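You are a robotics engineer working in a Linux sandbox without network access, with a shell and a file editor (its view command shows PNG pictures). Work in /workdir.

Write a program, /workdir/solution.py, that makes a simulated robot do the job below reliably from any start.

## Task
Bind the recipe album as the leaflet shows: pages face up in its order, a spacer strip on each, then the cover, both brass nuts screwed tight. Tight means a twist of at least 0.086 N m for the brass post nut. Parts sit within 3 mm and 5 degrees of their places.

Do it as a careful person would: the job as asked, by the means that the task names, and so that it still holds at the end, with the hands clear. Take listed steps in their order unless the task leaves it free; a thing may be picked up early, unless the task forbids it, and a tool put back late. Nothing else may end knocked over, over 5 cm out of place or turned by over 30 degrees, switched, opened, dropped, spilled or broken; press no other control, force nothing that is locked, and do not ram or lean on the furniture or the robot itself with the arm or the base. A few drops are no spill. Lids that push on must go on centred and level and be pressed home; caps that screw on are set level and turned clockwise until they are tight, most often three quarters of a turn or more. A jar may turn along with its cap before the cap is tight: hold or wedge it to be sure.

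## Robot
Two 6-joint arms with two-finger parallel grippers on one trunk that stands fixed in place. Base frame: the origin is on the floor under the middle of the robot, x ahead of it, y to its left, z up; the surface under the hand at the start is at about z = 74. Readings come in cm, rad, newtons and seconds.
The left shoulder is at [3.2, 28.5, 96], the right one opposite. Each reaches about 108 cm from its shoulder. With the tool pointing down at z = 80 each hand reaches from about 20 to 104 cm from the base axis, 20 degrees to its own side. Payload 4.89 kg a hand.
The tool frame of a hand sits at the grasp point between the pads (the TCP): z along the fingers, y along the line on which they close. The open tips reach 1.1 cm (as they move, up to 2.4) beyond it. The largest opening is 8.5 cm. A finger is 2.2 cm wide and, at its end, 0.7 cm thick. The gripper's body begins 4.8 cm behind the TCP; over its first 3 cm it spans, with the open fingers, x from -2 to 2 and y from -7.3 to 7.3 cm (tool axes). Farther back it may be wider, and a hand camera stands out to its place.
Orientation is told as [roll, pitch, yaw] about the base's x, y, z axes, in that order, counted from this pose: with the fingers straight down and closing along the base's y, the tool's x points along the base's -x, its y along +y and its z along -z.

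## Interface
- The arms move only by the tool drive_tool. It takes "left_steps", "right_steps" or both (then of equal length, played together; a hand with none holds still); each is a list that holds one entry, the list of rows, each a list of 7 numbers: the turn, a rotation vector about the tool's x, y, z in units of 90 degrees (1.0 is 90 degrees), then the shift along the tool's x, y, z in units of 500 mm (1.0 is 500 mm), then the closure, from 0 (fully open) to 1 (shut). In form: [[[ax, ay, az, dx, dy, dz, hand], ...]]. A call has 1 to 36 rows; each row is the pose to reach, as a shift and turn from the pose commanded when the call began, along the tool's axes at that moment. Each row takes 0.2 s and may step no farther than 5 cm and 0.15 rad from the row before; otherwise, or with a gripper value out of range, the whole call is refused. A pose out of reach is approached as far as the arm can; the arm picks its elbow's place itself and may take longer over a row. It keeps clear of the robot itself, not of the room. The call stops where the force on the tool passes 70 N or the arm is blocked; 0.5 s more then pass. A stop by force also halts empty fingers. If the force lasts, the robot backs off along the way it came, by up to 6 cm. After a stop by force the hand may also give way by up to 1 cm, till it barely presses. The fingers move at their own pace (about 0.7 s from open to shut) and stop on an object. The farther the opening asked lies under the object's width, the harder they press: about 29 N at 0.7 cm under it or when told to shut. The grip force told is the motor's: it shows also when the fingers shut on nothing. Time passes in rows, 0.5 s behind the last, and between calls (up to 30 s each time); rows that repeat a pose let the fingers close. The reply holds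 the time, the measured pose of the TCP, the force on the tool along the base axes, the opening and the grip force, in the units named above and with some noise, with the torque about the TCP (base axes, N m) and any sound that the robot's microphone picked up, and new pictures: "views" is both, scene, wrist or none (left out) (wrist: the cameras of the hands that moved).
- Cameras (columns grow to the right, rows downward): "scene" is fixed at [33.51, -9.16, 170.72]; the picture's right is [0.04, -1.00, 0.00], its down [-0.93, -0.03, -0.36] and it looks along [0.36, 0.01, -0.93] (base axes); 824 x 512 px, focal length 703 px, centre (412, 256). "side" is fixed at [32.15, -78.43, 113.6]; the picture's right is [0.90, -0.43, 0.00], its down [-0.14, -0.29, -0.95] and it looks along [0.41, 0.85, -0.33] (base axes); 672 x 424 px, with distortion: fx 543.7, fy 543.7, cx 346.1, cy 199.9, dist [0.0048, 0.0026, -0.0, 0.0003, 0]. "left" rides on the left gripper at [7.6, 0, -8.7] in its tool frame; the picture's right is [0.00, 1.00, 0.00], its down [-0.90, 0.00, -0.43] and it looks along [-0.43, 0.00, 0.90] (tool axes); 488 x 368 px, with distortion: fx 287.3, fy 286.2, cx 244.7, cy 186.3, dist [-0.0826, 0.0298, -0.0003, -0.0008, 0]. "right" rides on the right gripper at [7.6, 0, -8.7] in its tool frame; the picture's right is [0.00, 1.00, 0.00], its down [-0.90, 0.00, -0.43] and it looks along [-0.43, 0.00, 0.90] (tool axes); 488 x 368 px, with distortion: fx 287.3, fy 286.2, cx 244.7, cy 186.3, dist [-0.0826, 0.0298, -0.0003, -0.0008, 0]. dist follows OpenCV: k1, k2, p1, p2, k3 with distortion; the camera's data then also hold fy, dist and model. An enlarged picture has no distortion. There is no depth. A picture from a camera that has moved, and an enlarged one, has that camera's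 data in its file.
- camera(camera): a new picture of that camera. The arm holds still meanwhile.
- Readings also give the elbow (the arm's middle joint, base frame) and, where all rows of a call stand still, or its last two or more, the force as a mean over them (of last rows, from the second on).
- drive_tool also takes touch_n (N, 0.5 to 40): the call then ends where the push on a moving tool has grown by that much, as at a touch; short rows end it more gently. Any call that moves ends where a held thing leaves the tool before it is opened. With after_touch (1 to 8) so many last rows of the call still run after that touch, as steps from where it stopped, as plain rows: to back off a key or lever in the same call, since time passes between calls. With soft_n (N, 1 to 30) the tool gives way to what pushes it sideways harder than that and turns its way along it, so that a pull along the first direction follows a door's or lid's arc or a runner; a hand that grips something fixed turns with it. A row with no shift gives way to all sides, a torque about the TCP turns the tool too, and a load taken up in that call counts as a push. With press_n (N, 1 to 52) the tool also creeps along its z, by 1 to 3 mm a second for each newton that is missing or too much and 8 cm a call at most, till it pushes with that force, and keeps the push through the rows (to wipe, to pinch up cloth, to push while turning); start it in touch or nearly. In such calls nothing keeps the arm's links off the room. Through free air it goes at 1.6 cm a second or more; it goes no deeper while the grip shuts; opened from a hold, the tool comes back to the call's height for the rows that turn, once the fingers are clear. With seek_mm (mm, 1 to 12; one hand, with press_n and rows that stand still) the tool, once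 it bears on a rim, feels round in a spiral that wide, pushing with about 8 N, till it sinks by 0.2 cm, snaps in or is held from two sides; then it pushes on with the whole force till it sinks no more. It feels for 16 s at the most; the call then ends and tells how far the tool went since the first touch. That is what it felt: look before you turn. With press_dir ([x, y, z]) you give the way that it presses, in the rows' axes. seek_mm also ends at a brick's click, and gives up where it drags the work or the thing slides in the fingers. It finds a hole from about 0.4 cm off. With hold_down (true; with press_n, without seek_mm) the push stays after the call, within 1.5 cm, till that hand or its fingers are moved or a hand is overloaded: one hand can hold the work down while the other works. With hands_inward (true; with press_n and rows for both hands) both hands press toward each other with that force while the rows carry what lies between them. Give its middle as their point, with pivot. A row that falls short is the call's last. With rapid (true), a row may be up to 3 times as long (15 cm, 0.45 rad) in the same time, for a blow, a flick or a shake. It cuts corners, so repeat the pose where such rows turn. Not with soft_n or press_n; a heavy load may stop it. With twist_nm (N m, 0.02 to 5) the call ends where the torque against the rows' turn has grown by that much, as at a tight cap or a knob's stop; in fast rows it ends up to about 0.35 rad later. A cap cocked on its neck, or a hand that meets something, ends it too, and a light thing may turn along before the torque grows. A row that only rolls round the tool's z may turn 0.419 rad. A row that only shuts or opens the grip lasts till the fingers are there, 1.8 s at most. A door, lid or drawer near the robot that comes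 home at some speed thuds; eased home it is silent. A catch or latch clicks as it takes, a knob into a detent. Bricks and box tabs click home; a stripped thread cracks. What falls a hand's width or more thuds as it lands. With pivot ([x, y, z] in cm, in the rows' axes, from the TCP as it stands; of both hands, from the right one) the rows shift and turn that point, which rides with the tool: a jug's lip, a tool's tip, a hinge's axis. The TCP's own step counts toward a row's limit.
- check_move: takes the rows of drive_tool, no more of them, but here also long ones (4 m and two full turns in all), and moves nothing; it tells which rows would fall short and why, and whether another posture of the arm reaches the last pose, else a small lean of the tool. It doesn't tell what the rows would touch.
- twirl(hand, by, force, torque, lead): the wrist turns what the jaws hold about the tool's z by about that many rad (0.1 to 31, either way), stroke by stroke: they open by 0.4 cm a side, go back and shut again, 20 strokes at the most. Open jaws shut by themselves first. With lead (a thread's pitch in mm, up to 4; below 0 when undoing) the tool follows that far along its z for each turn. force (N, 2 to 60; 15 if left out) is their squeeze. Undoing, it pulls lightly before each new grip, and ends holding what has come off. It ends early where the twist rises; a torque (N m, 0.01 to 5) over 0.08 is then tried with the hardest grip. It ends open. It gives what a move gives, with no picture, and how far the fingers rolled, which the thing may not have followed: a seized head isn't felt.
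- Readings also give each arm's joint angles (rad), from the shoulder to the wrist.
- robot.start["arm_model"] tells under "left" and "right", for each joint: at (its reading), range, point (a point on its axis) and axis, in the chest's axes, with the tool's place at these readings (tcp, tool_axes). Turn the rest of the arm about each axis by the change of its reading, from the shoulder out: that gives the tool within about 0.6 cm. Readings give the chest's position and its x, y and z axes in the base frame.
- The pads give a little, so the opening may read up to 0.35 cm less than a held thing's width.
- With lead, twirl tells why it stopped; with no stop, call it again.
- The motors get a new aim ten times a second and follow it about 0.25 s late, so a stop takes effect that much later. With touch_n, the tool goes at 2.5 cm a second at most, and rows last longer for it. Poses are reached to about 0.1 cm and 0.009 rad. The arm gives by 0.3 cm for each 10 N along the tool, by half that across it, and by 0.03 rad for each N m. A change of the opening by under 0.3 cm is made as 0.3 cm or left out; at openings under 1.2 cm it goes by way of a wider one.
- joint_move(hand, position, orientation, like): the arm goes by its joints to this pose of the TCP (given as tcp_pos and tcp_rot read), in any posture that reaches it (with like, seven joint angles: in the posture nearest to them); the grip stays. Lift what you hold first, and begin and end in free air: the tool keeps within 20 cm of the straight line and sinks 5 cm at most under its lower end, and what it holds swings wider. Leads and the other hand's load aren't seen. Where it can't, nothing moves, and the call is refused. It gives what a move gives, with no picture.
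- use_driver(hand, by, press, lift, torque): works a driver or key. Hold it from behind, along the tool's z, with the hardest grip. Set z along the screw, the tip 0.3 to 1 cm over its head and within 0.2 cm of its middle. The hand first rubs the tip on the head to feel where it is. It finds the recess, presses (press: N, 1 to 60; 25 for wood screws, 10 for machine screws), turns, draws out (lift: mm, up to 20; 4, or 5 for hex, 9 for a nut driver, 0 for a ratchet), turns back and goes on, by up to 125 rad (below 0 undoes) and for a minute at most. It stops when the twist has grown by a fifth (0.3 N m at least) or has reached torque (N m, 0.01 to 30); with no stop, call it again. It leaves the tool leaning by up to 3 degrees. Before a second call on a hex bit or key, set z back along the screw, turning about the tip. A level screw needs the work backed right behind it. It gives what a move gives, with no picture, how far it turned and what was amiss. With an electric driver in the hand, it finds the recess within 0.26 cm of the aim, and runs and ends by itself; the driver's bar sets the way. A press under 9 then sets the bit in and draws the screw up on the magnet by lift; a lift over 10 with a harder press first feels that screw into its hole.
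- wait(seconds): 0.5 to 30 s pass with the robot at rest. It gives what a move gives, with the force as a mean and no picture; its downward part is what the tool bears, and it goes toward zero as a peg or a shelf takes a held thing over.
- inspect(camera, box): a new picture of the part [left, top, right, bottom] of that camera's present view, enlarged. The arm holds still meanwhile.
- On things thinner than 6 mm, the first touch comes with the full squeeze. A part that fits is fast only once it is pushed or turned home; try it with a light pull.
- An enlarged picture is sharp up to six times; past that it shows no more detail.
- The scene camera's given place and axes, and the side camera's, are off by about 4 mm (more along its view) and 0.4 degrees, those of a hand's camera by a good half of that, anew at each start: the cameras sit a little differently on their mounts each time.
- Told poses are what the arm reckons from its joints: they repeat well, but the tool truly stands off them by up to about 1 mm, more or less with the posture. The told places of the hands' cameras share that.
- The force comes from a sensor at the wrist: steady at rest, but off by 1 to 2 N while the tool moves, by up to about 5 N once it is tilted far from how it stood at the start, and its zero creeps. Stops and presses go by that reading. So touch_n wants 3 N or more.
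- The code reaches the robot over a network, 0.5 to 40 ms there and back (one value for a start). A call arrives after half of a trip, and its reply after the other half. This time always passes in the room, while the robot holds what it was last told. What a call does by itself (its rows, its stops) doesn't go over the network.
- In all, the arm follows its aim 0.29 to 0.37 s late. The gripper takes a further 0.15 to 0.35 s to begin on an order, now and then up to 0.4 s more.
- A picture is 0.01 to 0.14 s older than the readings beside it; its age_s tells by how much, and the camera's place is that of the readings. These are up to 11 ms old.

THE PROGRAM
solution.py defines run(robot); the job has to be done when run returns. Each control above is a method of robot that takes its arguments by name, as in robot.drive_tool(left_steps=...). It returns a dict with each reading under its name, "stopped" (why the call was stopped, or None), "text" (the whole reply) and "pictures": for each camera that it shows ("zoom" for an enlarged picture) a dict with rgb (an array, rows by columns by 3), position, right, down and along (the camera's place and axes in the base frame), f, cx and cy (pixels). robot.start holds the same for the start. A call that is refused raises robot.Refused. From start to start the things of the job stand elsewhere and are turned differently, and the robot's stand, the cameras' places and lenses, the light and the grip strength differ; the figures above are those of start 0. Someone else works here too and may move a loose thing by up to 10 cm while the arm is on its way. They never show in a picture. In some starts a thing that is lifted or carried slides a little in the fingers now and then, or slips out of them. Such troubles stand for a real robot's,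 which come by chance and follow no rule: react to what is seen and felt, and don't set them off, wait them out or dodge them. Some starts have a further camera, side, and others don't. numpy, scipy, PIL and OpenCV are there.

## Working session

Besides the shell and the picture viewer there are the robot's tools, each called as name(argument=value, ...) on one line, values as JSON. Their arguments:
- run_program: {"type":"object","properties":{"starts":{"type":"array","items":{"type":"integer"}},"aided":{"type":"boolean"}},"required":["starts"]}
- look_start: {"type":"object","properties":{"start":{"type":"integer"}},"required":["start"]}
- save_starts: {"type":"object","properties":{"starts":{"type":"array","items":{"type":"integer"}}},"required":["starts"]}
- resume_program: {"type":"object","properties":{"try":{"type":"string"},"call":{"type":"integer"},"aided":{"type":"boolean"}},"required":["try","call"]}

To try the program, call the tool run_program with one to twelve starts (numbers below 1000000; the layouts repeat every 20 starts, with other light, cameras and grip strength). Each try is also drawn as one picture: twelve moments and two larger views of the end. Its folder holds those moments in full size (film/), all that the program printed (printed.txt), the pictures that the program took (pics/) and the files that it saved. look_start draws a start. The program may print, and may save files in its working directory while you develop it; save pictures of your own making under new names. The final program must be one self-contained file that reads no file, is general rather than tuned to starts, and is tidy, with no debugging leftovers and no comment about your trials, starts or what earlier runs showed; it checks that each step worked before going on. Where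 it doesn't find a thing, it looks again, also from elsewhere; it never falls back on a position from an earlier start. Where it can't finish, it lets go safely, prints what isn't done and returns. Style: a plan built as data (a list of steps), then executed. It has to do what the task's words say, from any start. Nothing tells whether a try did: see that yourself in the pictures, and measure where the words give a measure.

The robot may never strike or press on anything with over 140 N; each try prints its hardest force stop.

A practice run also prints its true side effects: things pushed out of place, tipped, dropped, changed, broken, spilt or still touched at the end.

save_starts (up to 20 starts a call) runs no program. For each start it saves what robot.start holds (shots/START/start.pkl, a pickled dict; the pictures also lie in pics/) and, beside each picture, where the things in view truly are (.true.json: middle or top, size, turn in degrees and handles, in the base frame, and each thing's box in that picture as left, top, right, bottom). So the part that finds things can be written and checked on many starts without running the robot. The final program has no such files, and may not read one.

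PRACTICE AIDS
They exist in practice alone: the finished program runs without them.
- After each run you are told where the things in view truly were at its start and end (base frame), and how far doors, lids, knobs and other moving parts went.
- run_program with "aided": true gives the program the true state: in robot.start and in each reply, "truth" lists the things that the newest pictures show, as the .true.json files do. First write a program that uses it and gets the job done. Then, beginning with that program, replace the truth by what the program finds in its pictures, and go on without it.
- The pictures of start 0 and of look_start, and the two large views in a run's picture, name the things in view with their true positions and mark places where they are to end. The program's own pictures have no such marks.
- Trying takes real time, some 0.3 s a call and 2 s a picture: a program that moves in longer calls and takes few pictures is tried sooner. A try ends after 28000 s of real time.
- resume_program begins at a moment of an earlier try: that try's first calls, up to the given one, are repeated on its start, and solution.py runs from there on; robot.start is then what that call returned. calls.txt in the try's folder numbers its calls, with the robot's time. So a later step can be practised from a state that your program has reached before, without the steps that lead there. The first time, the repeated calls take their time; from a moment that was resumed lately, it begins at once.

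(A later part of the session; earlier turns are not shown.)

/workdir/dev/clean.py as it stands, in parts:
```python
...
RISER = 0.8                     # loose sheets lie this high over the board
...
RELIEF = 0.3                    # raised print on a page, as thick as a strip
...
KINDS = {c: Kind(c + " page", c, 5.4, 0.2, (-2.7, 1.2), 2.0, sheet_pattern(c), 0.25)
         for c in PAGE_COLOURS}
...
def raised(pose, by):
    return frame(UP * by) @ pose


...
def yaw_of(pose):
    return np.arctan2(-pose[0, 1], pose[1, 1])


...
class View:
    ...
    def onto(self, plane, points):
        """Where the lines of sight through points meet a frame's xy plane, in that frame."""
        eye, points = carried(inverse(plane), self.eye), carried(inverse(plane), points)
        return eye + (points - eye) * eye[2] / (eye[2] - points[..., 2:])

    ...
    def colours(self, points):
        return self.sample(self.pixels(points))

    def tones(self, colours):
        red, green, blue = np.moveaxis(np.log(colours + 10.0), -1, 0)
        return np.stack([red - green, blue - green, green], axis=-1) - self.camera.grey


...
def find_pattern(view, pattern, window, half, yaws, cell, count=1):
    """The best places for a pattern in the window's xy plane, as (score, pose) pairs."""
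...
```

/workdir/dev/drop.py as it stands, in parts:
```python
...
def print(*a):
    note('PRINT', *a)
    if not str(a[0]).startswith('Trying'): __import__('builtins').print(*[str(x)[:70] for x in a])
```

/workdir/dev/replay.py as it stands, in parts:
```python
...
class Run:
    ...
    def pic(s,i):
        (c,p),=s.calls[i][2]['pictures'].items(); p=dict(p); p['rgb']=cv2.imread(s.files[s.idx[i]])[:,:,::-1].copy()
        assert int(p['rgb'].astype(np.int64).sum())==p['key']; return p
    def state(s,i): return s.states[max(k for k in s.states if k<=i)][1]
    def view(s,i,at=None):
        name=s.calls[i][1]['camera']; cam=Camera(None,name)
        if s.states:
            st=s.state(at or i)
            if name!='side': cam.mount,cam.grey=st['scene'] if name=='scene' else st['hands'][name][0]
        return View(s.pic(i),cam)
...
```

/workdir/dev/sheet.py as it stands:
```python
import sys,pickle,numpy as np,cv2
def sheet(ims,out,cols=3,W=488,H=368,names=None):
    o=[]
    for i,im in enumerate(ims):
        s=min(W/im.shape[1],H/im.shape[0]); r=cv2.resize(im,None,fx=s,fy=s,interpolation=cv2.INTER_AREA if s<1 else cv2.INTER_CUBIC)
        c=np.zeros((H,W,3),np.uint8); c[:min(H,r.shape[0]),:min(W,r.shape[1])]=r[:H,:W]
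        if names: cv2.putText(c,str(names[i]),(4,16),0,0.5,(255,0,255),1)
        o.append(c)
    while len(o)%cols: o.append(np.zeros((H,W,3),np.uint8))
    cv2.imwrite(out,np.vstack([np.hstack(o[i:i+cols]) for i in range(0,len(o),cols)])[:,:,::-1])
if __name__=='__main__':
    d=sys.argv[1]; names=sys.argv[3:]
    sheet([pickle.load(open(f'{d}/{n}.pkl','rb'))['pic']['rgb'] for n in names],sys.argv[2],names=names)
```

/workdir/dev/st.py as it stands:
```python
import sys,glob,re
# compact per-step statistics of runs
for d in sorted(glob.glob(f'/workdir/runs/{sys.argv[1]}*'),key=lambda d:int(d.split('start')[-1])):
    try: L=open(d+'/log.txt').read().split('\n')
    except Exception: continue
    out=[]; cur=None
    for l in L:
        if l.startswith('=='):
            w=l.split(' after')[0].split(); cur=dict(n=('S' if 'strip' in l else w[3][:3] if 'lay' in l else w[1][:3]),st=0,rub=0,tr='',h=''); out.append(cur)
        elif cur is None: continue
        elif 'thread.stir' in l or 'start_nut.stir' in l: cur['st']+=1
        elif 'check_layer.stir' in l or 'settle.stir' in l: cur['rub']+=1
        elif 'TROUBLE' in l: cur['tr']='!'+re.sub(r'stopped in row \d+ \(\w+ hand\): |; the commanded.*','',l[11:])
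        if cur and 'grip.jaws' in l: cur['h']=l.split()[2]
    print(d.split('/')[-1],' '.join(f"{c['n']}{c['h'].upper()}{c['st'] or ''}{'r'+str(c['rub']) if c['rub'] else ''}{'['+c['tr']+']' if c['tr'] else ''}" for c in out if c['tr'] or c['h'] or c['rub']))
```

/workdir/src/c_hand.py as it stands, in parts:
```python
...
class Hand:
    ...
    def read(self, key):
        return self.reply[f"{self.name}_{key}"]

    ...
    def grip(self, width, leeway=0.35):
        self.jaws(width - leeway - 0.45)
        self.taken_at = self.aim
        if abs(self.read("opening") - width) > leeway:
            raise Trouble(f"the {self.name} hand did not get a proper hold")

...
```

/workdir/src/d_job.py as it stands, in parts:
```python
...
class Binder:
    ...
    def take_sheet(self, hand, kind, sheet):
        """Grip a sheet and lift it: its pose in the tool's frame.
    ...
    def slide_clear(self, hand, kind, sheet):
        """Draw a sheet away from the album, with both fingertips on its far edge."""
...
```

run_program(starts=[6,9,10,12,14,17], aided=true)

```text
start 6: the program ran to its end; ended at 692 s after 484 calls; force stops 0; side effects: none; picture: runs/023_start6/film.png
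truly, at the start (base frame, cm): red recipe page middle [72.7, 24.0, 76.1], turned -90.0 degrees; spacer strip middle [55.5, 1.0, 76.0], turned -90.0 degrees; yellow recipe page middle [72.7, -22.0, 76.1], turned -90.0 degrees; spacer strip middle [51.0, 1.0, 76.0], turned -90.0 degrees; teal recipe page middle [53.3, 24.0, 76.1], turned -90.0 degrees; spacer strip middle [55.5, -22.0, 76.0], turned -90.0 degrees; pink recipe page middle [63.0, 24.0, 76.1], turned -90.0 degrees; spacer strip middle [51.0, -22.0, 76.0], turned -90.0 degrees; album title cover middle [63.5, -22.0, 76.0], turned -90.0 degrees; brass post nut middle [69.2, 2.7, 75.6], turned 91.0 degrees; brass post nut middle [75.3, -5.6, 75.6], turned 87.0 degrees; album back cover middle [64.0, 1.0, 77.9], turned -90.0 degrees; grey project board middle [63.0, 1.0, 75.5], turned -90.0 degrees; album leaflet middle [90.6, -0.8, 87.3], turned -87.0 degrees
truly, at the end (base frame, cm): red recipe page middle [63.9, 0.9, 76.8], turned -90.0 degrees; spacer strip middle [65.9, 0.9, 76.9], turned -90.0 degrees; yellow recipe page middle [63.9, 0.9, 77.3], turned -90.0 degrees; spacer strip middle [66.0, 0.9, 77.4], turned -90.0 degrees; teal recipe page middle [64.0, 0.9, 77.8], turned -90.0 degrees; spacer strip middle [59.6, -17.3, 75.2], turned -90.0 degrees; pink recipe page middle [62.9, 24.0, 76.1], turned -90.0 degrees; spacer strip middle [51.0, -22.0, 76.0], turned -90.0 degrees; album title cover middle [63.5, -22.0, 76.0], turned -90.0 degrees; brass post nut middle [69.0, 2.7, 75.6], turned 90.0 degrees; brass post nut middle [75.2, -5.6, 75.6], turned 87.0 degrees
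Not done: lay a strip on the teal page; seat the strip on the teal pag
clock 691.8 real 879 calls 485

start 9: the program ran to its end; ended at 594 s after 404 calls; force stops 0; side effects: none; picture: runs/023_start9/film.png
truly, at the start (base frame, cm): red recipe page middle [72.7, 24.0, 76.1], turned -90.0 degrees; spacer strip middle [55.5, 1.0, 76.0], turned -90.0 degrees; yellow recipe page middle [72.7, -22.0, 76.1], turned -90.0 degrees; spacer strip middle [51.0, 1.0, 76.0], turned -90.0 degrees; teal recipe page middle [53.3, 24.0, 76.1], turned -90.0 degrees; spacer strip middle [55.5, -22.0, 76.0], turned -90.0 degrees; pink recipe page middle [63.0, 24.0, 76.1], turned -90.0 degrees; spacer strip middle [51.0, -22.0, 76.0], turned -90.0 degrees; album title cover middle [63.5, -22.0, 76.0], turned -90.0 degrees; brass post nut middle [76.6, 11.5, 75.6], turned 89.0 degrees; brass post nut middle [62.4, 11.8, 75.6], turned 13.0 degrees; album back cover middle [64.0, 1.0, 77.9], turned -90.0 degrees; grey project board middle [63.0, 1.0, 75.5], turned -90.0 degrees
truly, at the end (base frame, cm): red recipe page middle [64.0, 0.9, 76.8], turned -90.0 degrees; spacer strip middle [66.0, 0.9, 76.9], turned -90.0 degrees; yellow recipe page middle [63.9, 1.0, 77.3], turned -90.0 degrees; spacer strip middle [66.0, 1.0, 77.4], turned -90.0 degrees; teal recipe page middle [66.1, 12.7, 78.2], turned -96.0 degrees; spacer strip middle [55.5, -22.0, 76.0], turned -90.0 degrees; pink recipe page middle [63.0, 24.0, 76.1], turned -90.0 degrees; spacer strip middle [51.0, -22.0, 76.0], turned -90.0 degrees; album title cover middle [63.5, -22.0, 76.0], turned -90.0 degrees; brass post nut middle [76.6, 11.5, 75.6], turned 89.0 degrees; brass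 post nut middle [62.4, 11.8, 75.6], turned 13.0 degrees
Not done: lay the teal page; seat the teal page; lay a strip on the te
clock 593.8 real 754 calls 405

start 10: the program ran to its end; ended at 1027 s after 680 calls; force stops 0; side effects: none; picture: runs/023_start10/film.png
truly, at the start (base frame, cm): red recipe page middle [77.7, 24.0, 76.1], turned -90.0 degrees; spacer strip middle [60.5, 1.0, 76.0], turned -90.0 degrees; yellow recipe page middle [77.7, -22.0, 76.1], turned -90.0 degrees; spacer strip middle [56.0, 1.0, 76.0], turned -90.0 degrees; teal recipe page middle [58.3, 24.0, 76.1], turned -90.0 degrees; spacer strip middle [60.5, -22.0, 76.0], turned -90.0 degrees; pink recipe page middle [68.0, 24.0, 76.1], turned -90.0 degrees; spacer strip middle [56.0, -22.0, 76.0], turned -90.0 degrees; album title cover middle [68.5, -22.0, 76.0], turned -90.0 degrees; brass post nut middle [77.4, -11.8, 75.6], turned 167.0 degrees; brass post nut middle [78.6, 10.7, 75.6], turned -44.0 degrees; album back cover middle [69.0, 1.0, 77.9], turned -90.0 degrees; grey project board middle [68.0, 1.0, 75.5], turned -90.0 degrees
truly, at the end (base frame, cm): red recipe page middle [69.2, 1.0, 76.8], turned -90.0 degrees; spacer strip middle [71.2, 1.0, 76.9], turned -90.0 degrees; yellow recipe page middle [69.3, 1.0, 77.3], turned -90.0 degrees; spacer strip middle [71.3, 1.0, 77.4], turned -90.0 degrees; teal recipe page middle [69.3, 1.0, 77.8], turned -90.0 degrees; spacer strip middle [71.2, 1.0, 77.9], turned -90.0 degrees; pink recipe page middle [69.2, 1.0, 78.3], turned -90.0 degrees; spacer strip middle [71.2, 1.1, 78.4], turned -90.0 degrees; album title cover middle [69.2, 1.1, 78.7], turned -90.0 degrees; brass post nut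 middle [77.3, -11.8, 75.6], turned 167.0 degrees; brass post nut middle [78.9, 10.7, 75.6], turned -44.0 degrees
The album is bound: red, yellow, teal, pink, the cover, both nuts tigh
clock 1026.6 real 1581 calls 681

start 12: the program ran to its end; ended at 930 s after 616 calls; force stops 0; side effects: none; picture: runs/023_start12/film.png
truly, at the start (base frame, cm): red recipe page middle [82.7, 24.0, 76.1], turned -90.0 degrees; spacer strip middle [65.5, 1.0, 76.0], turned -90.0 degrees; yellow recipe page middle [82.7, -22.0, 76.1], turned -90.0 degrees; spacer strip middle [61.0, 1.0, 76.0], turned -90.0 degrees; teal recipe page middle [63.3, 24.0, 76.1], turned -90.0 degrees; spacer strip middle [65.5, -22.0, 76.0], turned -90.0 degrees; pink recipe page middle [73.0, 24.0, 76.1], turned -90.0 degrees; spacer strip middle [61.0, -22.0, 76.0], turned -90.0 degrees; album title cover middle [73.5, -22.0, 76.0], turned -90.0 degrees; brass post nut middle [87.3, -11.0, 75.6], turned -58.0 degrees; brass post nut middle [81.6, -7.8, 75.6], turned 78.0 degrees; album back cover middle [74.0, 1.0, 77.9], turned -90.0 degrees; grey project board middle [73.0, 1.0, 75.5], turned -90.0 degrees
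truly, at the end (base frame, cm): red recipe page middle [74.2, 1.0, 76.8], turned -90.0 degrees; spacer strip middle [76.3, 1.0, 76.9], turned -90.0 degrees; yellow recipe page middle [74.3, 1.0, 77.3], turned -90.0 degrees; spacer strip middle [76.2, 1.0, 77.4], turned -90.0 degrees; teal recipe page middle [74.2, 1.1, 77.8], turned -90.0 degrees; spacer strip middle [76.2, 1.1, 77.9], turned -90.0 degrees; pink recipe page middle [74.2, 1.1, 78.3], turned -90.0 degrees; spacer strip middle [76.2, 1.1, 78.4], turned -90.0 degrees; album title cover middle [74.2, 1.1, 78.7], turned -90.0 degrees; brass post nut middle [87.6, -11.0, 75.6], turned -58.0 degrees; brass post nut middle [81.6, -7.7, 75.6], turned 76.0 degrees
The album is bound: red, yellow, teal, pink, the cover, both nuts tigh
clock 930.5 real 1295 calls 617

start 14: the program ran to its end; ended at 827 s after 539 calls; force stops 0; side effects: none; picture: runs/023_start14/film.png
truly, at the start (base frame, cm): red recipe page middle [77.7, 24.0, 76.1], turned -90.0 degrees; spacer strip middle [60.5, 1.0, 76.0], turned -90.0 degrees; yellow recipe page middle [77.7, -22.0, 76.1], turned -90.0 degrees; spacer strip middle [56.0, 1.0, 76.0], turned -90.0 degrees; teal recipe page middle [58.3, 24.0, 76.1], turned -90.0 degrees; spacer strip middle [60.5, -22.0, 76.0], turned -90.0 degrees; pink recipe page middle [68.0, 24.0, 76.1], turned -90.0 degrees; spacer strip middle [56.0, -22.0, 76.0], turned -90.0 degrees; album title cover middle [68.5, -22.0, 76.0], turned -90.0 degrees; brass post nut middle [71.9, 12.0, 75.6], turned 50.0 degrees; brass post nut middle [75.4, -0.8, 75.6], turned -80.0 degrees; album back cover middle [69.0, 1.0, 77.9], turned -90.0 degrees; grey project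 board middle [68.0, 1.0, 75.5], turned -90.0 degrees; album leaflet middle [95.6, 10.2, 87.3], turned -91.0 degrees
truly, at the end (base frame, cm): red recipe page middle [69.0, 1.0, 76.8], turned -90.0 degrees; spacer strip middle [71.0, 1.0, 76.9], turned -90.0 degrees; yellow recipe page middle [69.1, 1.0, 77.3], turned -90.0 degrees; spacer strip middle [71.1, 0.9, 77.4], turned -90.0 degrees; teal recipe page middle [69.1, 0.9, 77.8], turned -90.0 degrees; spacer strip middle [69.4, -11.9, 77.3], turned -88.0 degrees; pink recipe page middle [68.0, 23.9, 76.1], turned -90.0 degrees; spacer strip middle [56.0, -22.1, 76.0], turned -90.0 degrees; album title cover middle [68.5, -22.1, 76.0], turned -90.0 degrees; brass post nut middle [71.9, 11.9, 75.6], turned 50.0 degrees; brass post nut middle [75.4, -0.9, 75.6], turned -80.0 degrees
Not done: lay a strip on the teal page; seat the strip on the teal pag
clock 826.9 real 1475 calls 540

start 17: the program ran to its end; ended at 790 s after 422 calls; force stops 0; side effects: none; picture: runs/023_start17/film.png
truly, at the start (base frame, cm): red recipe page middle [77.7, 29.0, 76.1], turned -90.0 degrees; spacer strip middle [60.5, 6.0, 76.0], turned -90.0 degrees; yellow recipe page middle [77.7, -17.0, 76.1], turned -90.0 degrees; spacer strip middle [56.0, 6.0, 76.0], turned -90.0 degrees; teal recipe page middle [58.3, 29.0, 76.1], turned -90.0 degrees; spacer strip middle [60.5, -17.0, 76.0], turned -90.0 degrees; pink recipe page middle [68.0, 29.0, 76.1], turned -90.0 degrees; spacer strip middle [56.0, -17.0, 76.0], turned -90.0 degrees; album title cover middle [68.5, -17.0, 76.0], turned -90.0 degrees; brass post nut middle [84.5, -3.2, 74.5], turned -48.0 degrees; brass post nut middle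 [80.4, -7.1, 75.6], turned -37.0 degrees; album back cover middle [69.0, 6.0, 77.9], turned -90.0 degrees; grey project board middle [68.0, 6.0, 75.5], turned -90.0 degrees
truly, at the end (base frame, cm): red recipe page middle [68.9, 6.0, 76.8], turned -90.0 degrees; spacer strip middle [70.9, 6.0, 76.9], turned -90.0 degrees; yellow recipe page middle [68.8, 6.0, 77.3], turned -90.0 degrees; spacer strip middle [69.8, 9.4, 77.7], turned -90.0 degrees; teal recipe page middle [58.3, 29.0, 76.1], turned -90.0 degrees; spacer strip middle [70.9, 6.0, 77.6], turned -90.0 degrees; pink recipe page middle [68.0, 29.0, 76.1], turned -90.0 degrees; spacer strip middle [56.0, -17.0, 76.0], turned -90.0 degrees; album title cover middle [68.5, -17.0, 76.0], turned -90.0 degrees; brass post nut middle [84.5, -3.2, 74.5], turned -48.0 degrees; brass post nut middle [80.4, -7.1, 75.6], turned -37.0 degrees
Not done: seat the strip on the yellow page; lay the teal page; seat t
clock 790.2 real 1830 calls 423
```

```bash
cd /workdir && python3 dev/st.py 023 | sed 's/the fingers met something on the way to the [a-z]* [a-z]*/MET/g; s/the [a-z]* hand did not get a proper hold/NOHOLD/g; s/the [a-z]* [a-z]* lay too close to the album/SLID/g; s/\[!DROP\]/*/g; s/the [a-z]* [a-z]* is not where it was/NOTTHERE/g'
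cat > dev/tl.sh <<'E'
#!/bin/bash
# tl.sh RUN STEPPATTERN [grep]
sed -n "/== $2/,\$p" /workdir/runs/$1/log.txt | grep "${3:-^==\|TROUBLE\|take_sheet.feel\|slide_clear.[fm]\|grip.jaws\|locate_sheet}" | sed 's/ T\[[^]]*\]//; s/stopped in //; s/(\(left\|right\) hand): the force on the tool changed.*/touch/; s/, /,/g; s/ clock.*//' | cut -c1-150 | head -${4:-30}
E
chmod +x dev/tl.sh; dev/tl.sh 023_start6 'lay a strip on the teal'; dev/tl.sh 023_start9 'lay the teal'
```

```text
023_start6 redL* redL1 SL* S[!SLID] S[!SLID] S[!SLID] SL2 yelR* yelR1 SL* SL1 teaL* teaL4 SR* S[!MET] S[!MET] S[!MET] S[!MET]
023_start9 redL* redL1 SL* S[!MET] SL3 yelR* yelR[!the move was the held thing left the tool] yelR2 SL* SL1 teaL* teaL[!NOHOLD] teaL[!NOHOLD] teaL[!NOHOLD] teaL[!NOHOLD]
023_start10 redL* redL1 SL* SL2 Sr1 yelR* yelR[!NOHOLD] yelR2 SL* S[!MET] SL[!NOHOLD] SL1 teaL* teaL1 SR* SR4 pinL* pinL[!the move was the held thing left the tool] pinL2 SR* SR2 covR* covR2
023_start12 redL* red[!NOTTHERE] redL1 SL* SL1 yelR* yelR2 SL* SL3 teaL* teaL1 SR* SR1 pinL* pinL[!NOHOLD] pinL1 SR* SR[!NOHOLD] SR1 covR* covR2
023_start14 redL* redL[!the move was the held thing left the tool] redL3 SL* SL6 Sr1 yelR* yelR1 SL* SL7 Sr1 teaL* teaL2 SR* SR4[!the spacer strip did not go over the posts] SR4[!the spacer strip did not go over the posts] SR4[!the spacer strip did not go over the posts] SR4[!the spacer strip did not go over the posts]
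023_start17 redL* redL3 SL* SL1 Sr1 yelR* yelR1 SL* SR3 Sr6[!the spacer strip does not go down] Sr6[!the spacer strip does not go down] Sr6[!the spacer strip does not go down] Sr6[!the spacer strip does not go down] Sr6[!the spacer strip does not go down]
== lay a strip on the teal page after call 392
    > locate_sheet [ 55.33 -22.08  76.13] r[0.2 0.4 0.2]
  #409 603.6 r take_sheet.feel p[55.31,-22.08,78.04] r[0.0,-0.005,1.569] F[-0.1,0.3,0.7] op 2.4 
  #410 604.9 r grip.jaws p[55.31,-22.08,78.04] r[0.0,-0.005,1.569] F[-0.4,0.5,0.8] op 1.41 
!! TROUBLE DROP
== lay a strip on the teal page after call 414
    > locate_sheet [ 59.49 -17.37  75.39] r[-0.1  0.8 -0.1]
  #431 630.4 r take_sheet.feel p[59.51,-19.75,78.51] r[0.0,-0.005,1.569] F[-0.2,0.4,1.4] op 2.44 STOP row 3 touch
!! TROUBLE the fingers met something on the way to the spacer strip
== lay a strip on the teal page after call 431
    > locate_sheet [ 59.5  -17.36  75.38] r[-0.   0.7 -0.1]
  #448 649.3 r take_sheet.feel p[59.54,-17.39,78.51] r[0.004,-0.004,1.571] F[-0.2,0.4,0.5] op 2.44 STOP row 3 touch
!! TROUBLE the fingers met something on the way to the spacer strip
== lay a strip on the teal page after call 448
    > locate_sheet [ 59.51 -17.37  75.41] r[-0.2  0.6 -0.1]
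  #465 668.6 r take_sheet.feel p[59.58,-15.02,78.07] r[0.003,-0.002,1.571] F[0.1,0.1,1.0] op 2.44 STOP row 5 touch
!! TROUBLE the fingers met something on the way to the spacer strip
== lay a strip on the teal page after call 465
    > locate_sheet [ 59.48 -17.39  75.44] r[-0.3  0.8 -0.1]
  #482 687.8 r take_sheet.feel p[59.45,-19.79,78.51] r[0.002,-0.002,1.571] F[-0.3,0.7,0.3] op 2.4 STOP row 3 touch
!! TROUBLE the fingers met something on the way to the spacer strip
== take the hands clear after call 482
== lay the teal page after call 328
    > locate_sheet [53.25 24.08 76.15] r[0.5 0.3 0. ]
  #345 503.5 l take_sheet.feel p[53.25,24.13,77.65] r[0.002,-0.002,-1.576] F[-1.1,-1.2,0.3] op 6.42 
  #346 505.4 l grip.jaws p[53.25,24.13,77.67] r[0.002,-0.002,-1.576] F[-1.4,-1.3,0.8] op 5.4 
!! TROUBLE DROP
== lay the teal page after call 350
    > locate_sheet [65.71 12.79 78.13] r[-14.8   9.8  -6.8]
  #361 529.0 l take_sheet.feel p[65.34,13.45,80.31] r[-0.16,-0.267,-1.672] F[0.0,-1.0,-0.5] op 4.33 
  #362 530.3 l grip.jaws p[65.3,13.36,80.37] r[-0.16,-0.267,-1.672] F[1.0,-1.0,0.2] op 3.65 
!! TROUBLE the left hand did not get a proper hold
== lay the teal page after call 363
    > locate_sheet [65.83 12.8  78.08] r[-15.    9.7  -6.5]
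  #374 548.6 l take_sheet.feel p[65.66,15.76,79.56] r[-0.154,-0.271,-1.667] F[0.7,-0.4,-1.2] op 4.33 
  #375 549.8 l grip.jaws p[65.67,15.76,79.59] r[-0.154,-0.272,-1.667] F[1.1,-1.1,1.0] op 3.65 
!! TROUBLE the left hand did not get a proper hold
== lay the teal page after call 376
    > locate_sheet [65.96 12.78 78.13] r[-14.    0.4  -6.2]
  #387 567.5 l take_sheet.feel p[64.96,11.09,80.76] r[0.012,-0.246,-1.679] F[-0.7,-1.0,-0.6] op 4.33 
  #388 569.0 l grip.jaws p[64.96,11.08,80.8] r[0.012,-0.246,-1.68] F[-0.3,-0.5,0.8] op 3.65 
!! TROUBLE the left hand did not get a proper hold
== lay the teal page after call 389
    > locate_sheet [66.04 12.75 78.15] r[-13.8  -0.   -6. ]
  #400 587.0 l take_sheet.feel p[65.29,13.33,80.16] r[0.016,-0.244,-1.682] F[-0.2,-1.0,0.1] op 4.33 
  #401 588.2 l grip.jaws p[65.3,13.33,80.19] r[0.016,-0.243,-1.682] F[-0.4,-1.3,1.0] op 3.65 
!! TROUBLE the left hand did not get a proper hold
== take the hands clear after call 402
```

```bash
cd /workdir && dev/tl.sh 023_start6 'lay a strip on the red' '' 28 | tail -22; dev/tl.sh 023_start14 'lay a strip on the teal' '^==\|TROUBLE\|grip.jaws\|locate_sheet\|zs0.1\|lower_to\|fit_album' 22 | tail -16;  dev/tl.sh 023_start17 'lay a strip on the yel' '^==\|TROUBLE\|grip.jaws\|locate_sheet\|zs0.1' 10; python3 - <<'P'
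import sys; sys.path.insert(0,'dev')
from replay import *
ims=[];names=[]
for n,near in (('023_start6',428),('023_start9',384),('023_start14',None),('023_start17',None)):
    r=Run(n); L=open(r.dir+'/log.txt').read().split('\n')
    ex=[int(l.split()[0][1:]) for l in L if 'camera' in l and 'examine_sheet' in l]
    ex=[i for i in ex if near is None or i<=near][-2:]
    if n.endswith('17'): ex=[max(i for i in r.idx if i<ex[0] and r.calls[i][1]['camera']=='scene'), ex[0]]
    for i in ex: ims.append(r.pic(i)['rgb']); names.append(f'{n} {i}')
sheet(ims,'dev/a1.png',cols=4,names=names)
P
```

```text
    > locate_sheet [68.06  5.03 76.22] r[-4.1 -0.6 -1.9]
  #137 203.5 l slide_clear.move p[68.75,4.99,84.18] r[0.003,0.002,-0.031] F[-0.4,0.1,-0.3] op 2.99 
  #138 210.1 l slide_clear.feel p[68.86,5.01,78.8] r[0.002,0.002,-0.031] F[-0.3,0.5,1.2] op 2.99 STOP row 30 touch
  #139 212.3 l slide_clear.move p[71.28,4.96,78.83] r[0.003,0.002,-0.031] F[-0.6,0.7,0.0] op 2.99 
!! TROUBLE the spacer strip lay too close to the album
== lay a strip on the red page after call 139
    > locate_sheet [68.48  5.   76.21] r[-6.2 -0.3  1. ]
  #154 230.7 l slide_clear.move p[69.22,5.01,84.14] r[0.002,0.002,0.014] F[-0.1,0.6,-0.1] op 2.97 
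  #155 237.2 l slide_clear.feel p[69.23,5.01,78.83] r[0.002,0.002,0.014] F[-0.5,0.1,0.4] op 2.97 STOP row 30 touch
  #156 239.4 l slide_clear.move p[71.68,5.12,78.85] r[0.002,0.002,0.014] F[-0.7,0.9,-0.5] op 2.97 
!! TROUBLE the spacer strip lay too close to the album
== lay a strip on the red page after call 156
    > locate_sheet [68.5   4.99 76.22] r[-6.3 -0.2  2.3]
  #171 257.7 l slide_clear.move p[69.19,5.02,84.07] r[0.0,0.0,0.042] F[-0.8,0.3,-0.3] op 2.99 
  #172 264.2 l slide_clear.feel p[69.23,5.0,78.81] r[0.0,0.0,0.042] F[-0.5,0.5,1.2] op 2.99 STOP row 30 touch
  #173 266.4 l slide_clear.move p[71.72,5.13,78.81] r[0.0,0.0,0.042] F[-0.5,0.4,-0.7] op 2.99 
!! TROUBLE the spacer strip lay too close to the album
== lay a strip on the red page after call 173
    > locate_sheet [69.71  5.17 76.2 ] r[-6.5  0.6  6.1]
  #190 286.1 l take_sheet.feel p[69.77,5.43,78.1] r[-0.018,-0.112,-1.461] F[-0.6,0.6,1.4] op 2.44 
  #191 287.3 l grip.jaws p[69.77,5.43,78.1] r[-0.018,-0.112,-1.461] F[0.0,0.6,0.8] op 1.41 
== seat the strip on the red page after call 205
    > locate_sheet [ 69.25 -11.98  77.43] r[ 7.8 -0.4  1. ]
  #433 644.1 r grip.jaws p[69.2,-12.21,79.34] r[-0.01,-0.138,1.587] F[-0.2,0.0,0.3] op 1.4 
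    > fit_sheet spacer strip zs0.1 [75.71 -3.5  82.09] r[ 0.5 -0.1  0.2] guess [75.67 -3.49 82.05] r[ 0.2 -0.1  0.3] share 0.92
  #438 651.2 r lower_to.feel p[70.94,1.54,81.76] r[0.002,-0.003,1.574] F[-0.1,-0.1,0.6] op 1.4 STOP row 9 touch
  #440 655.3 r lower_to.feel p[70.96,1.53,81.73] r[0.0,0.0,1.574] F[-0.2,0.4,1.2] op 1.4 STOP row 3 touch
  #442 659.5 r lower_to.feel p[70.95,1.52,81.73] r[0.0,0.0,1.574] F[0.1,0.3,1.4] op 1.4 STOP row 3 touch
  #444 663.6 r lower_to.feel p[70.97,1.5,81.73] r[0.002,0.0,1.574] F[0.0,0.0,1.0] op 1.4 STOP row 3 touch
  #446 667.8 r lower_to.feel p[70.96,1.51,81.73] r[0.002,-0.002,1.572] F[0.0,0.3,0.9] op 1.4 STOP row 3 touch
!! TROUBLE the spacer strip did not go over the posts
== lay a strip on the teal page after call 450
    > locate_sheet [ 69.32 -11.97  77.33] r[ 8.3 -0.3  1.4]
  #462 692.3 r grip.jaws p[69.25,-9.85,79.53] r[-0.007,-0.145,1.597] F[-0.5,-0.1,0.1] op 1.4 
    > fit_sheet spacer strip zs0.1 [75.72 -3.31 82.23] r[-0.   0.2 -0.1] guess [75.67 -3.37 82.15] r[-0.   0.2  0.1] share 0.66
  #467 699.3 r lower_to.feel p[70.98,3.92,81.64] r[0.004,0.0,1.574] F[0.1,0.0,0.8] op 1.4 STOP row 10 touch
  #469 703.5 r lower_to.feel p[70.98,3.92,81.63] r[0.004,-0.001,1.573] F[-0.1,-0.3,1.9] op 1.4 STOP row 3 touch
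  #471 707.6 r lower_to.feel p[70.97,3.88,81.63] r[0.004,-0.001,1.573] F[-0.2,-0.1,1.7] op 1.4 STOP row 3 touch
== lay a strip on the yellow page after call 243
    > locate_sheet [56.02  5.98 76.27] r[ 0.3 -0.4 -0.2]
  #261 408.4 l grip.jaws p[56.09,5.97,78.15] r[0.004,-0.002,-1.576] F[-0.4,0.7,1.6] op 1.4 
!! TROUBLE DROP
== lay a strip on the yellow page after call 265
    > locate_sheet [ 60.43 -17.08  76.17] r[-0.1  0.5 -0.2]
  #283 437.9 r grip.jaws p[60.48,-17.07,78.01] r[0.0,-0.002,1.573] F[0.3,-0.3,0.8] op 1.4 
    > fit_sheet spacer strip zs0.1 [75.53  1.05 80.98] r[-0.2  0.  -0.1] guess [75.55  0.98 80.99] r[-0.   0.  -0.2] share 0.94
== seat the strip on the yellow page after call 300
!! TROUBLE the spacer strip does not go down
```

View /workdir/dev/a1.png

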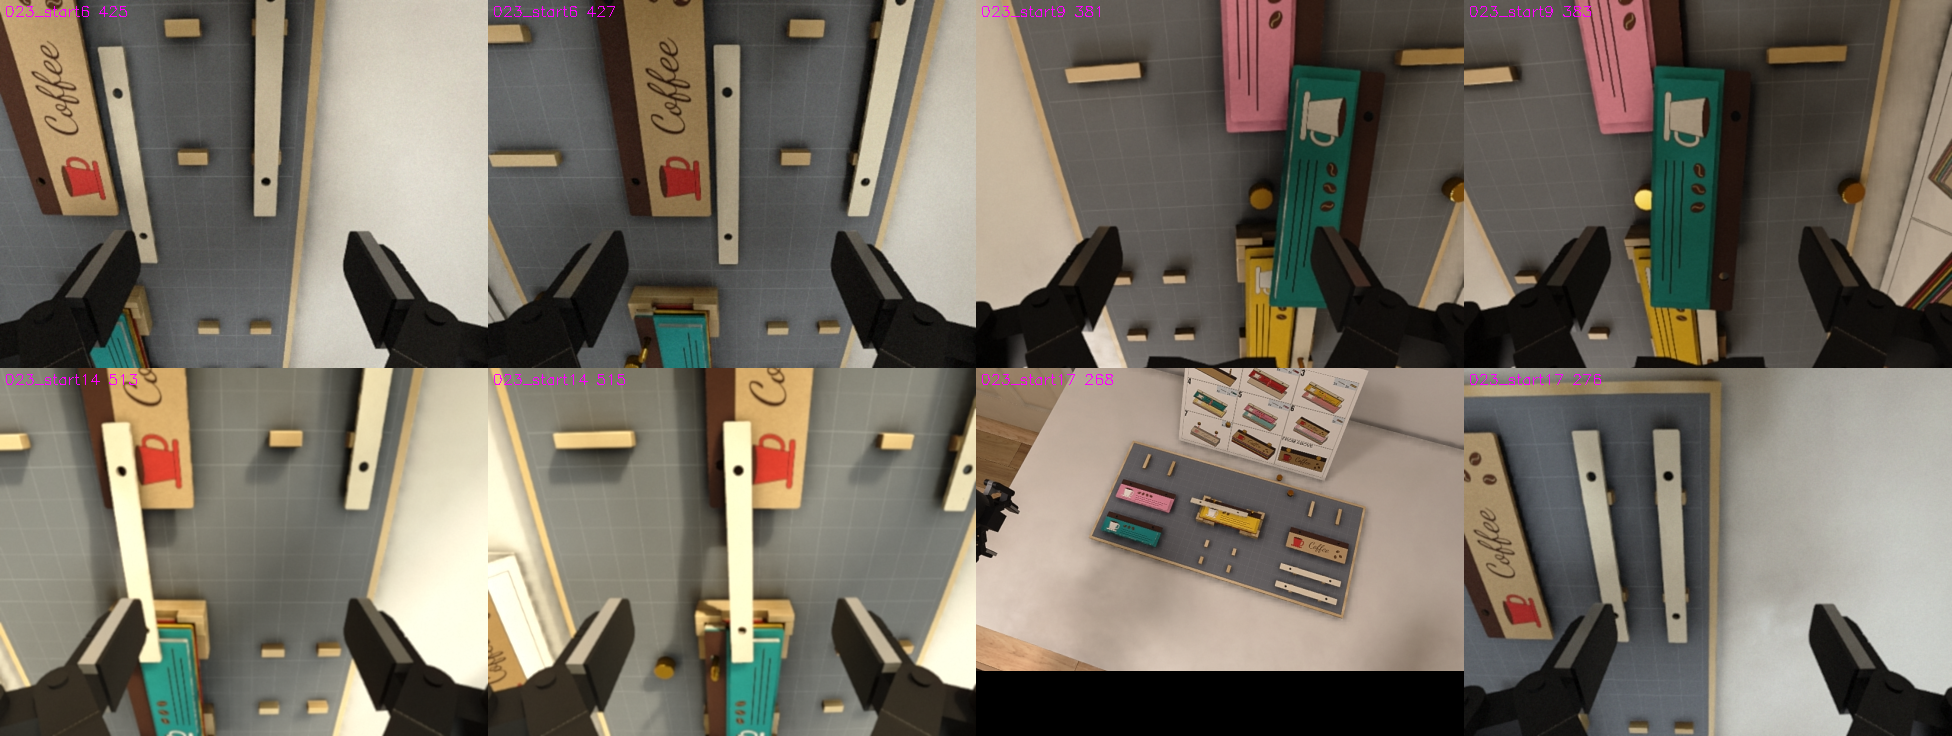

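```bash
cd /workdir && python3 - <<'P'
import sys; sys.path.insert(0,'dev')
from replay import *
r=Run('023_start17'); v=r.view(268); st=r.state(268)['b']; k=KINDS['strip']
f=find_pattern(v,k.pattern,raised(st['board'],RISER+RELIEF),(30,45),np.radians(np.arange(-90,90,3)),0.3,8)
for s,p in f: print(round(s,2),p[:3,3],np.degrees(yaw_of(p)).round(), v.onto(st['leaflet'],p[:3,3]))
for p in [(69.8,9.4,77.85),(60.5,-17,76.2),(56,-17,76.2)]: print(v.tones(v.colours(np.array([[p]]))))
print(st['blanks'])
im=r.pic(268)['rgb']; cv2.imwrite('dev/a1.png',cv2.resize(im[60:380,240:660],None,fx=2.5,fy=2.5,interpolation=cv2.INTER_CUBIC)[:,:,::-1])
P
cat dev/t7.py
```

```text
0.53 [ 55.91 -17.11  76.17] -0.0 [-44.51 -29.12   0.  ]
0.5 [ 60.41 -17.11  76.17] -0.0 [-35.76 -27.99   0.  ]
0.33 [ 45.41 -18.01  76.17] -75.0 [-69.65 -33.84   0.  ]
0.31 [70.61  9.59 76.17] 3.0 [-18.76   6.14   0.  ]
0.31 [ 46.01 -20.11  76.17] -63.0 [-68.06 -37.09   0.  ]
0.31 [ 45.41 -22.21  76.17] 78.0 [-69.78 -40.86   0.  ]
0.3 [ 45.71 -23.71  76.17] 72.0 [-68.99 -43.22   0.  ]
0.29 [97.31 -1.81 76.17] 36.0 [10.69 -7.88  0.  ]
[[[ 0.08 -0.15  0.55]]]
[[[ 0.08 -0.16  0.61]]]
[[[ 0.08 -0.16  0.62]]]
[]
# scores of true and false sheets in all overview pictures
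import sys; sys.path.insert(0,'dev')
from replay import *
from multiprocessing import Pool
def work(d):
    cv2.setNumThreads(1)
    r=Run(d[5:]); res={}
    for n,(aim,st) in r.states.items():
        if 'lay' not in aim: continue
        name='strip' if 'strip' in aim else 'cover' if 'cover' in aim else aim.split()[2]; kind=KINDS[name]
        i=next(j for j in range(n+1,len(r.calls)) if r.calls[j][0]=='camera'); v=r.view(i); b=st['b']
        yaws=np.radians(np.arange(-90,90 if name=='strip' else 270,3))
        f=find_pattern(v,kind.pattern,raised(b['board'],RISER+RELIEF),(27,45),yaws,0.3,count=8)
        T=[t[1] for t in r.truth(i,kind.name) if t[1][2]<76.5]
        for s,p in f:
            up,ac,_=v.onto(b['leaflet'],p[:3,3])
            if up>2 and abs(ac)<22: continue
            ok=any(np.hypot(*(p[:2,3]-t[:2]))<1.5 for t in T)
            al=np.all(np.abs(carried(inverse(b['album']),p[:3,3])[:2])<(5,4))
            res.setdefault((name if name in('strip','cover') else 'page','T' if ok else 'A' if al else 'F'),[]).append(s)
    return d[5:]+' '+' | '.join(f"{k} "+' '.join(f"{w}{(min if w=='T' else max)(res[k,w]):.2f}" for w in 'TFA' if (k,w) in res) for k in('strip','page','cover'))
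with Pool(6) as p: print('\n'.join(p.map(work,sorted(glob.glob(f'runs/{sys.argv[1]}*')))))
```

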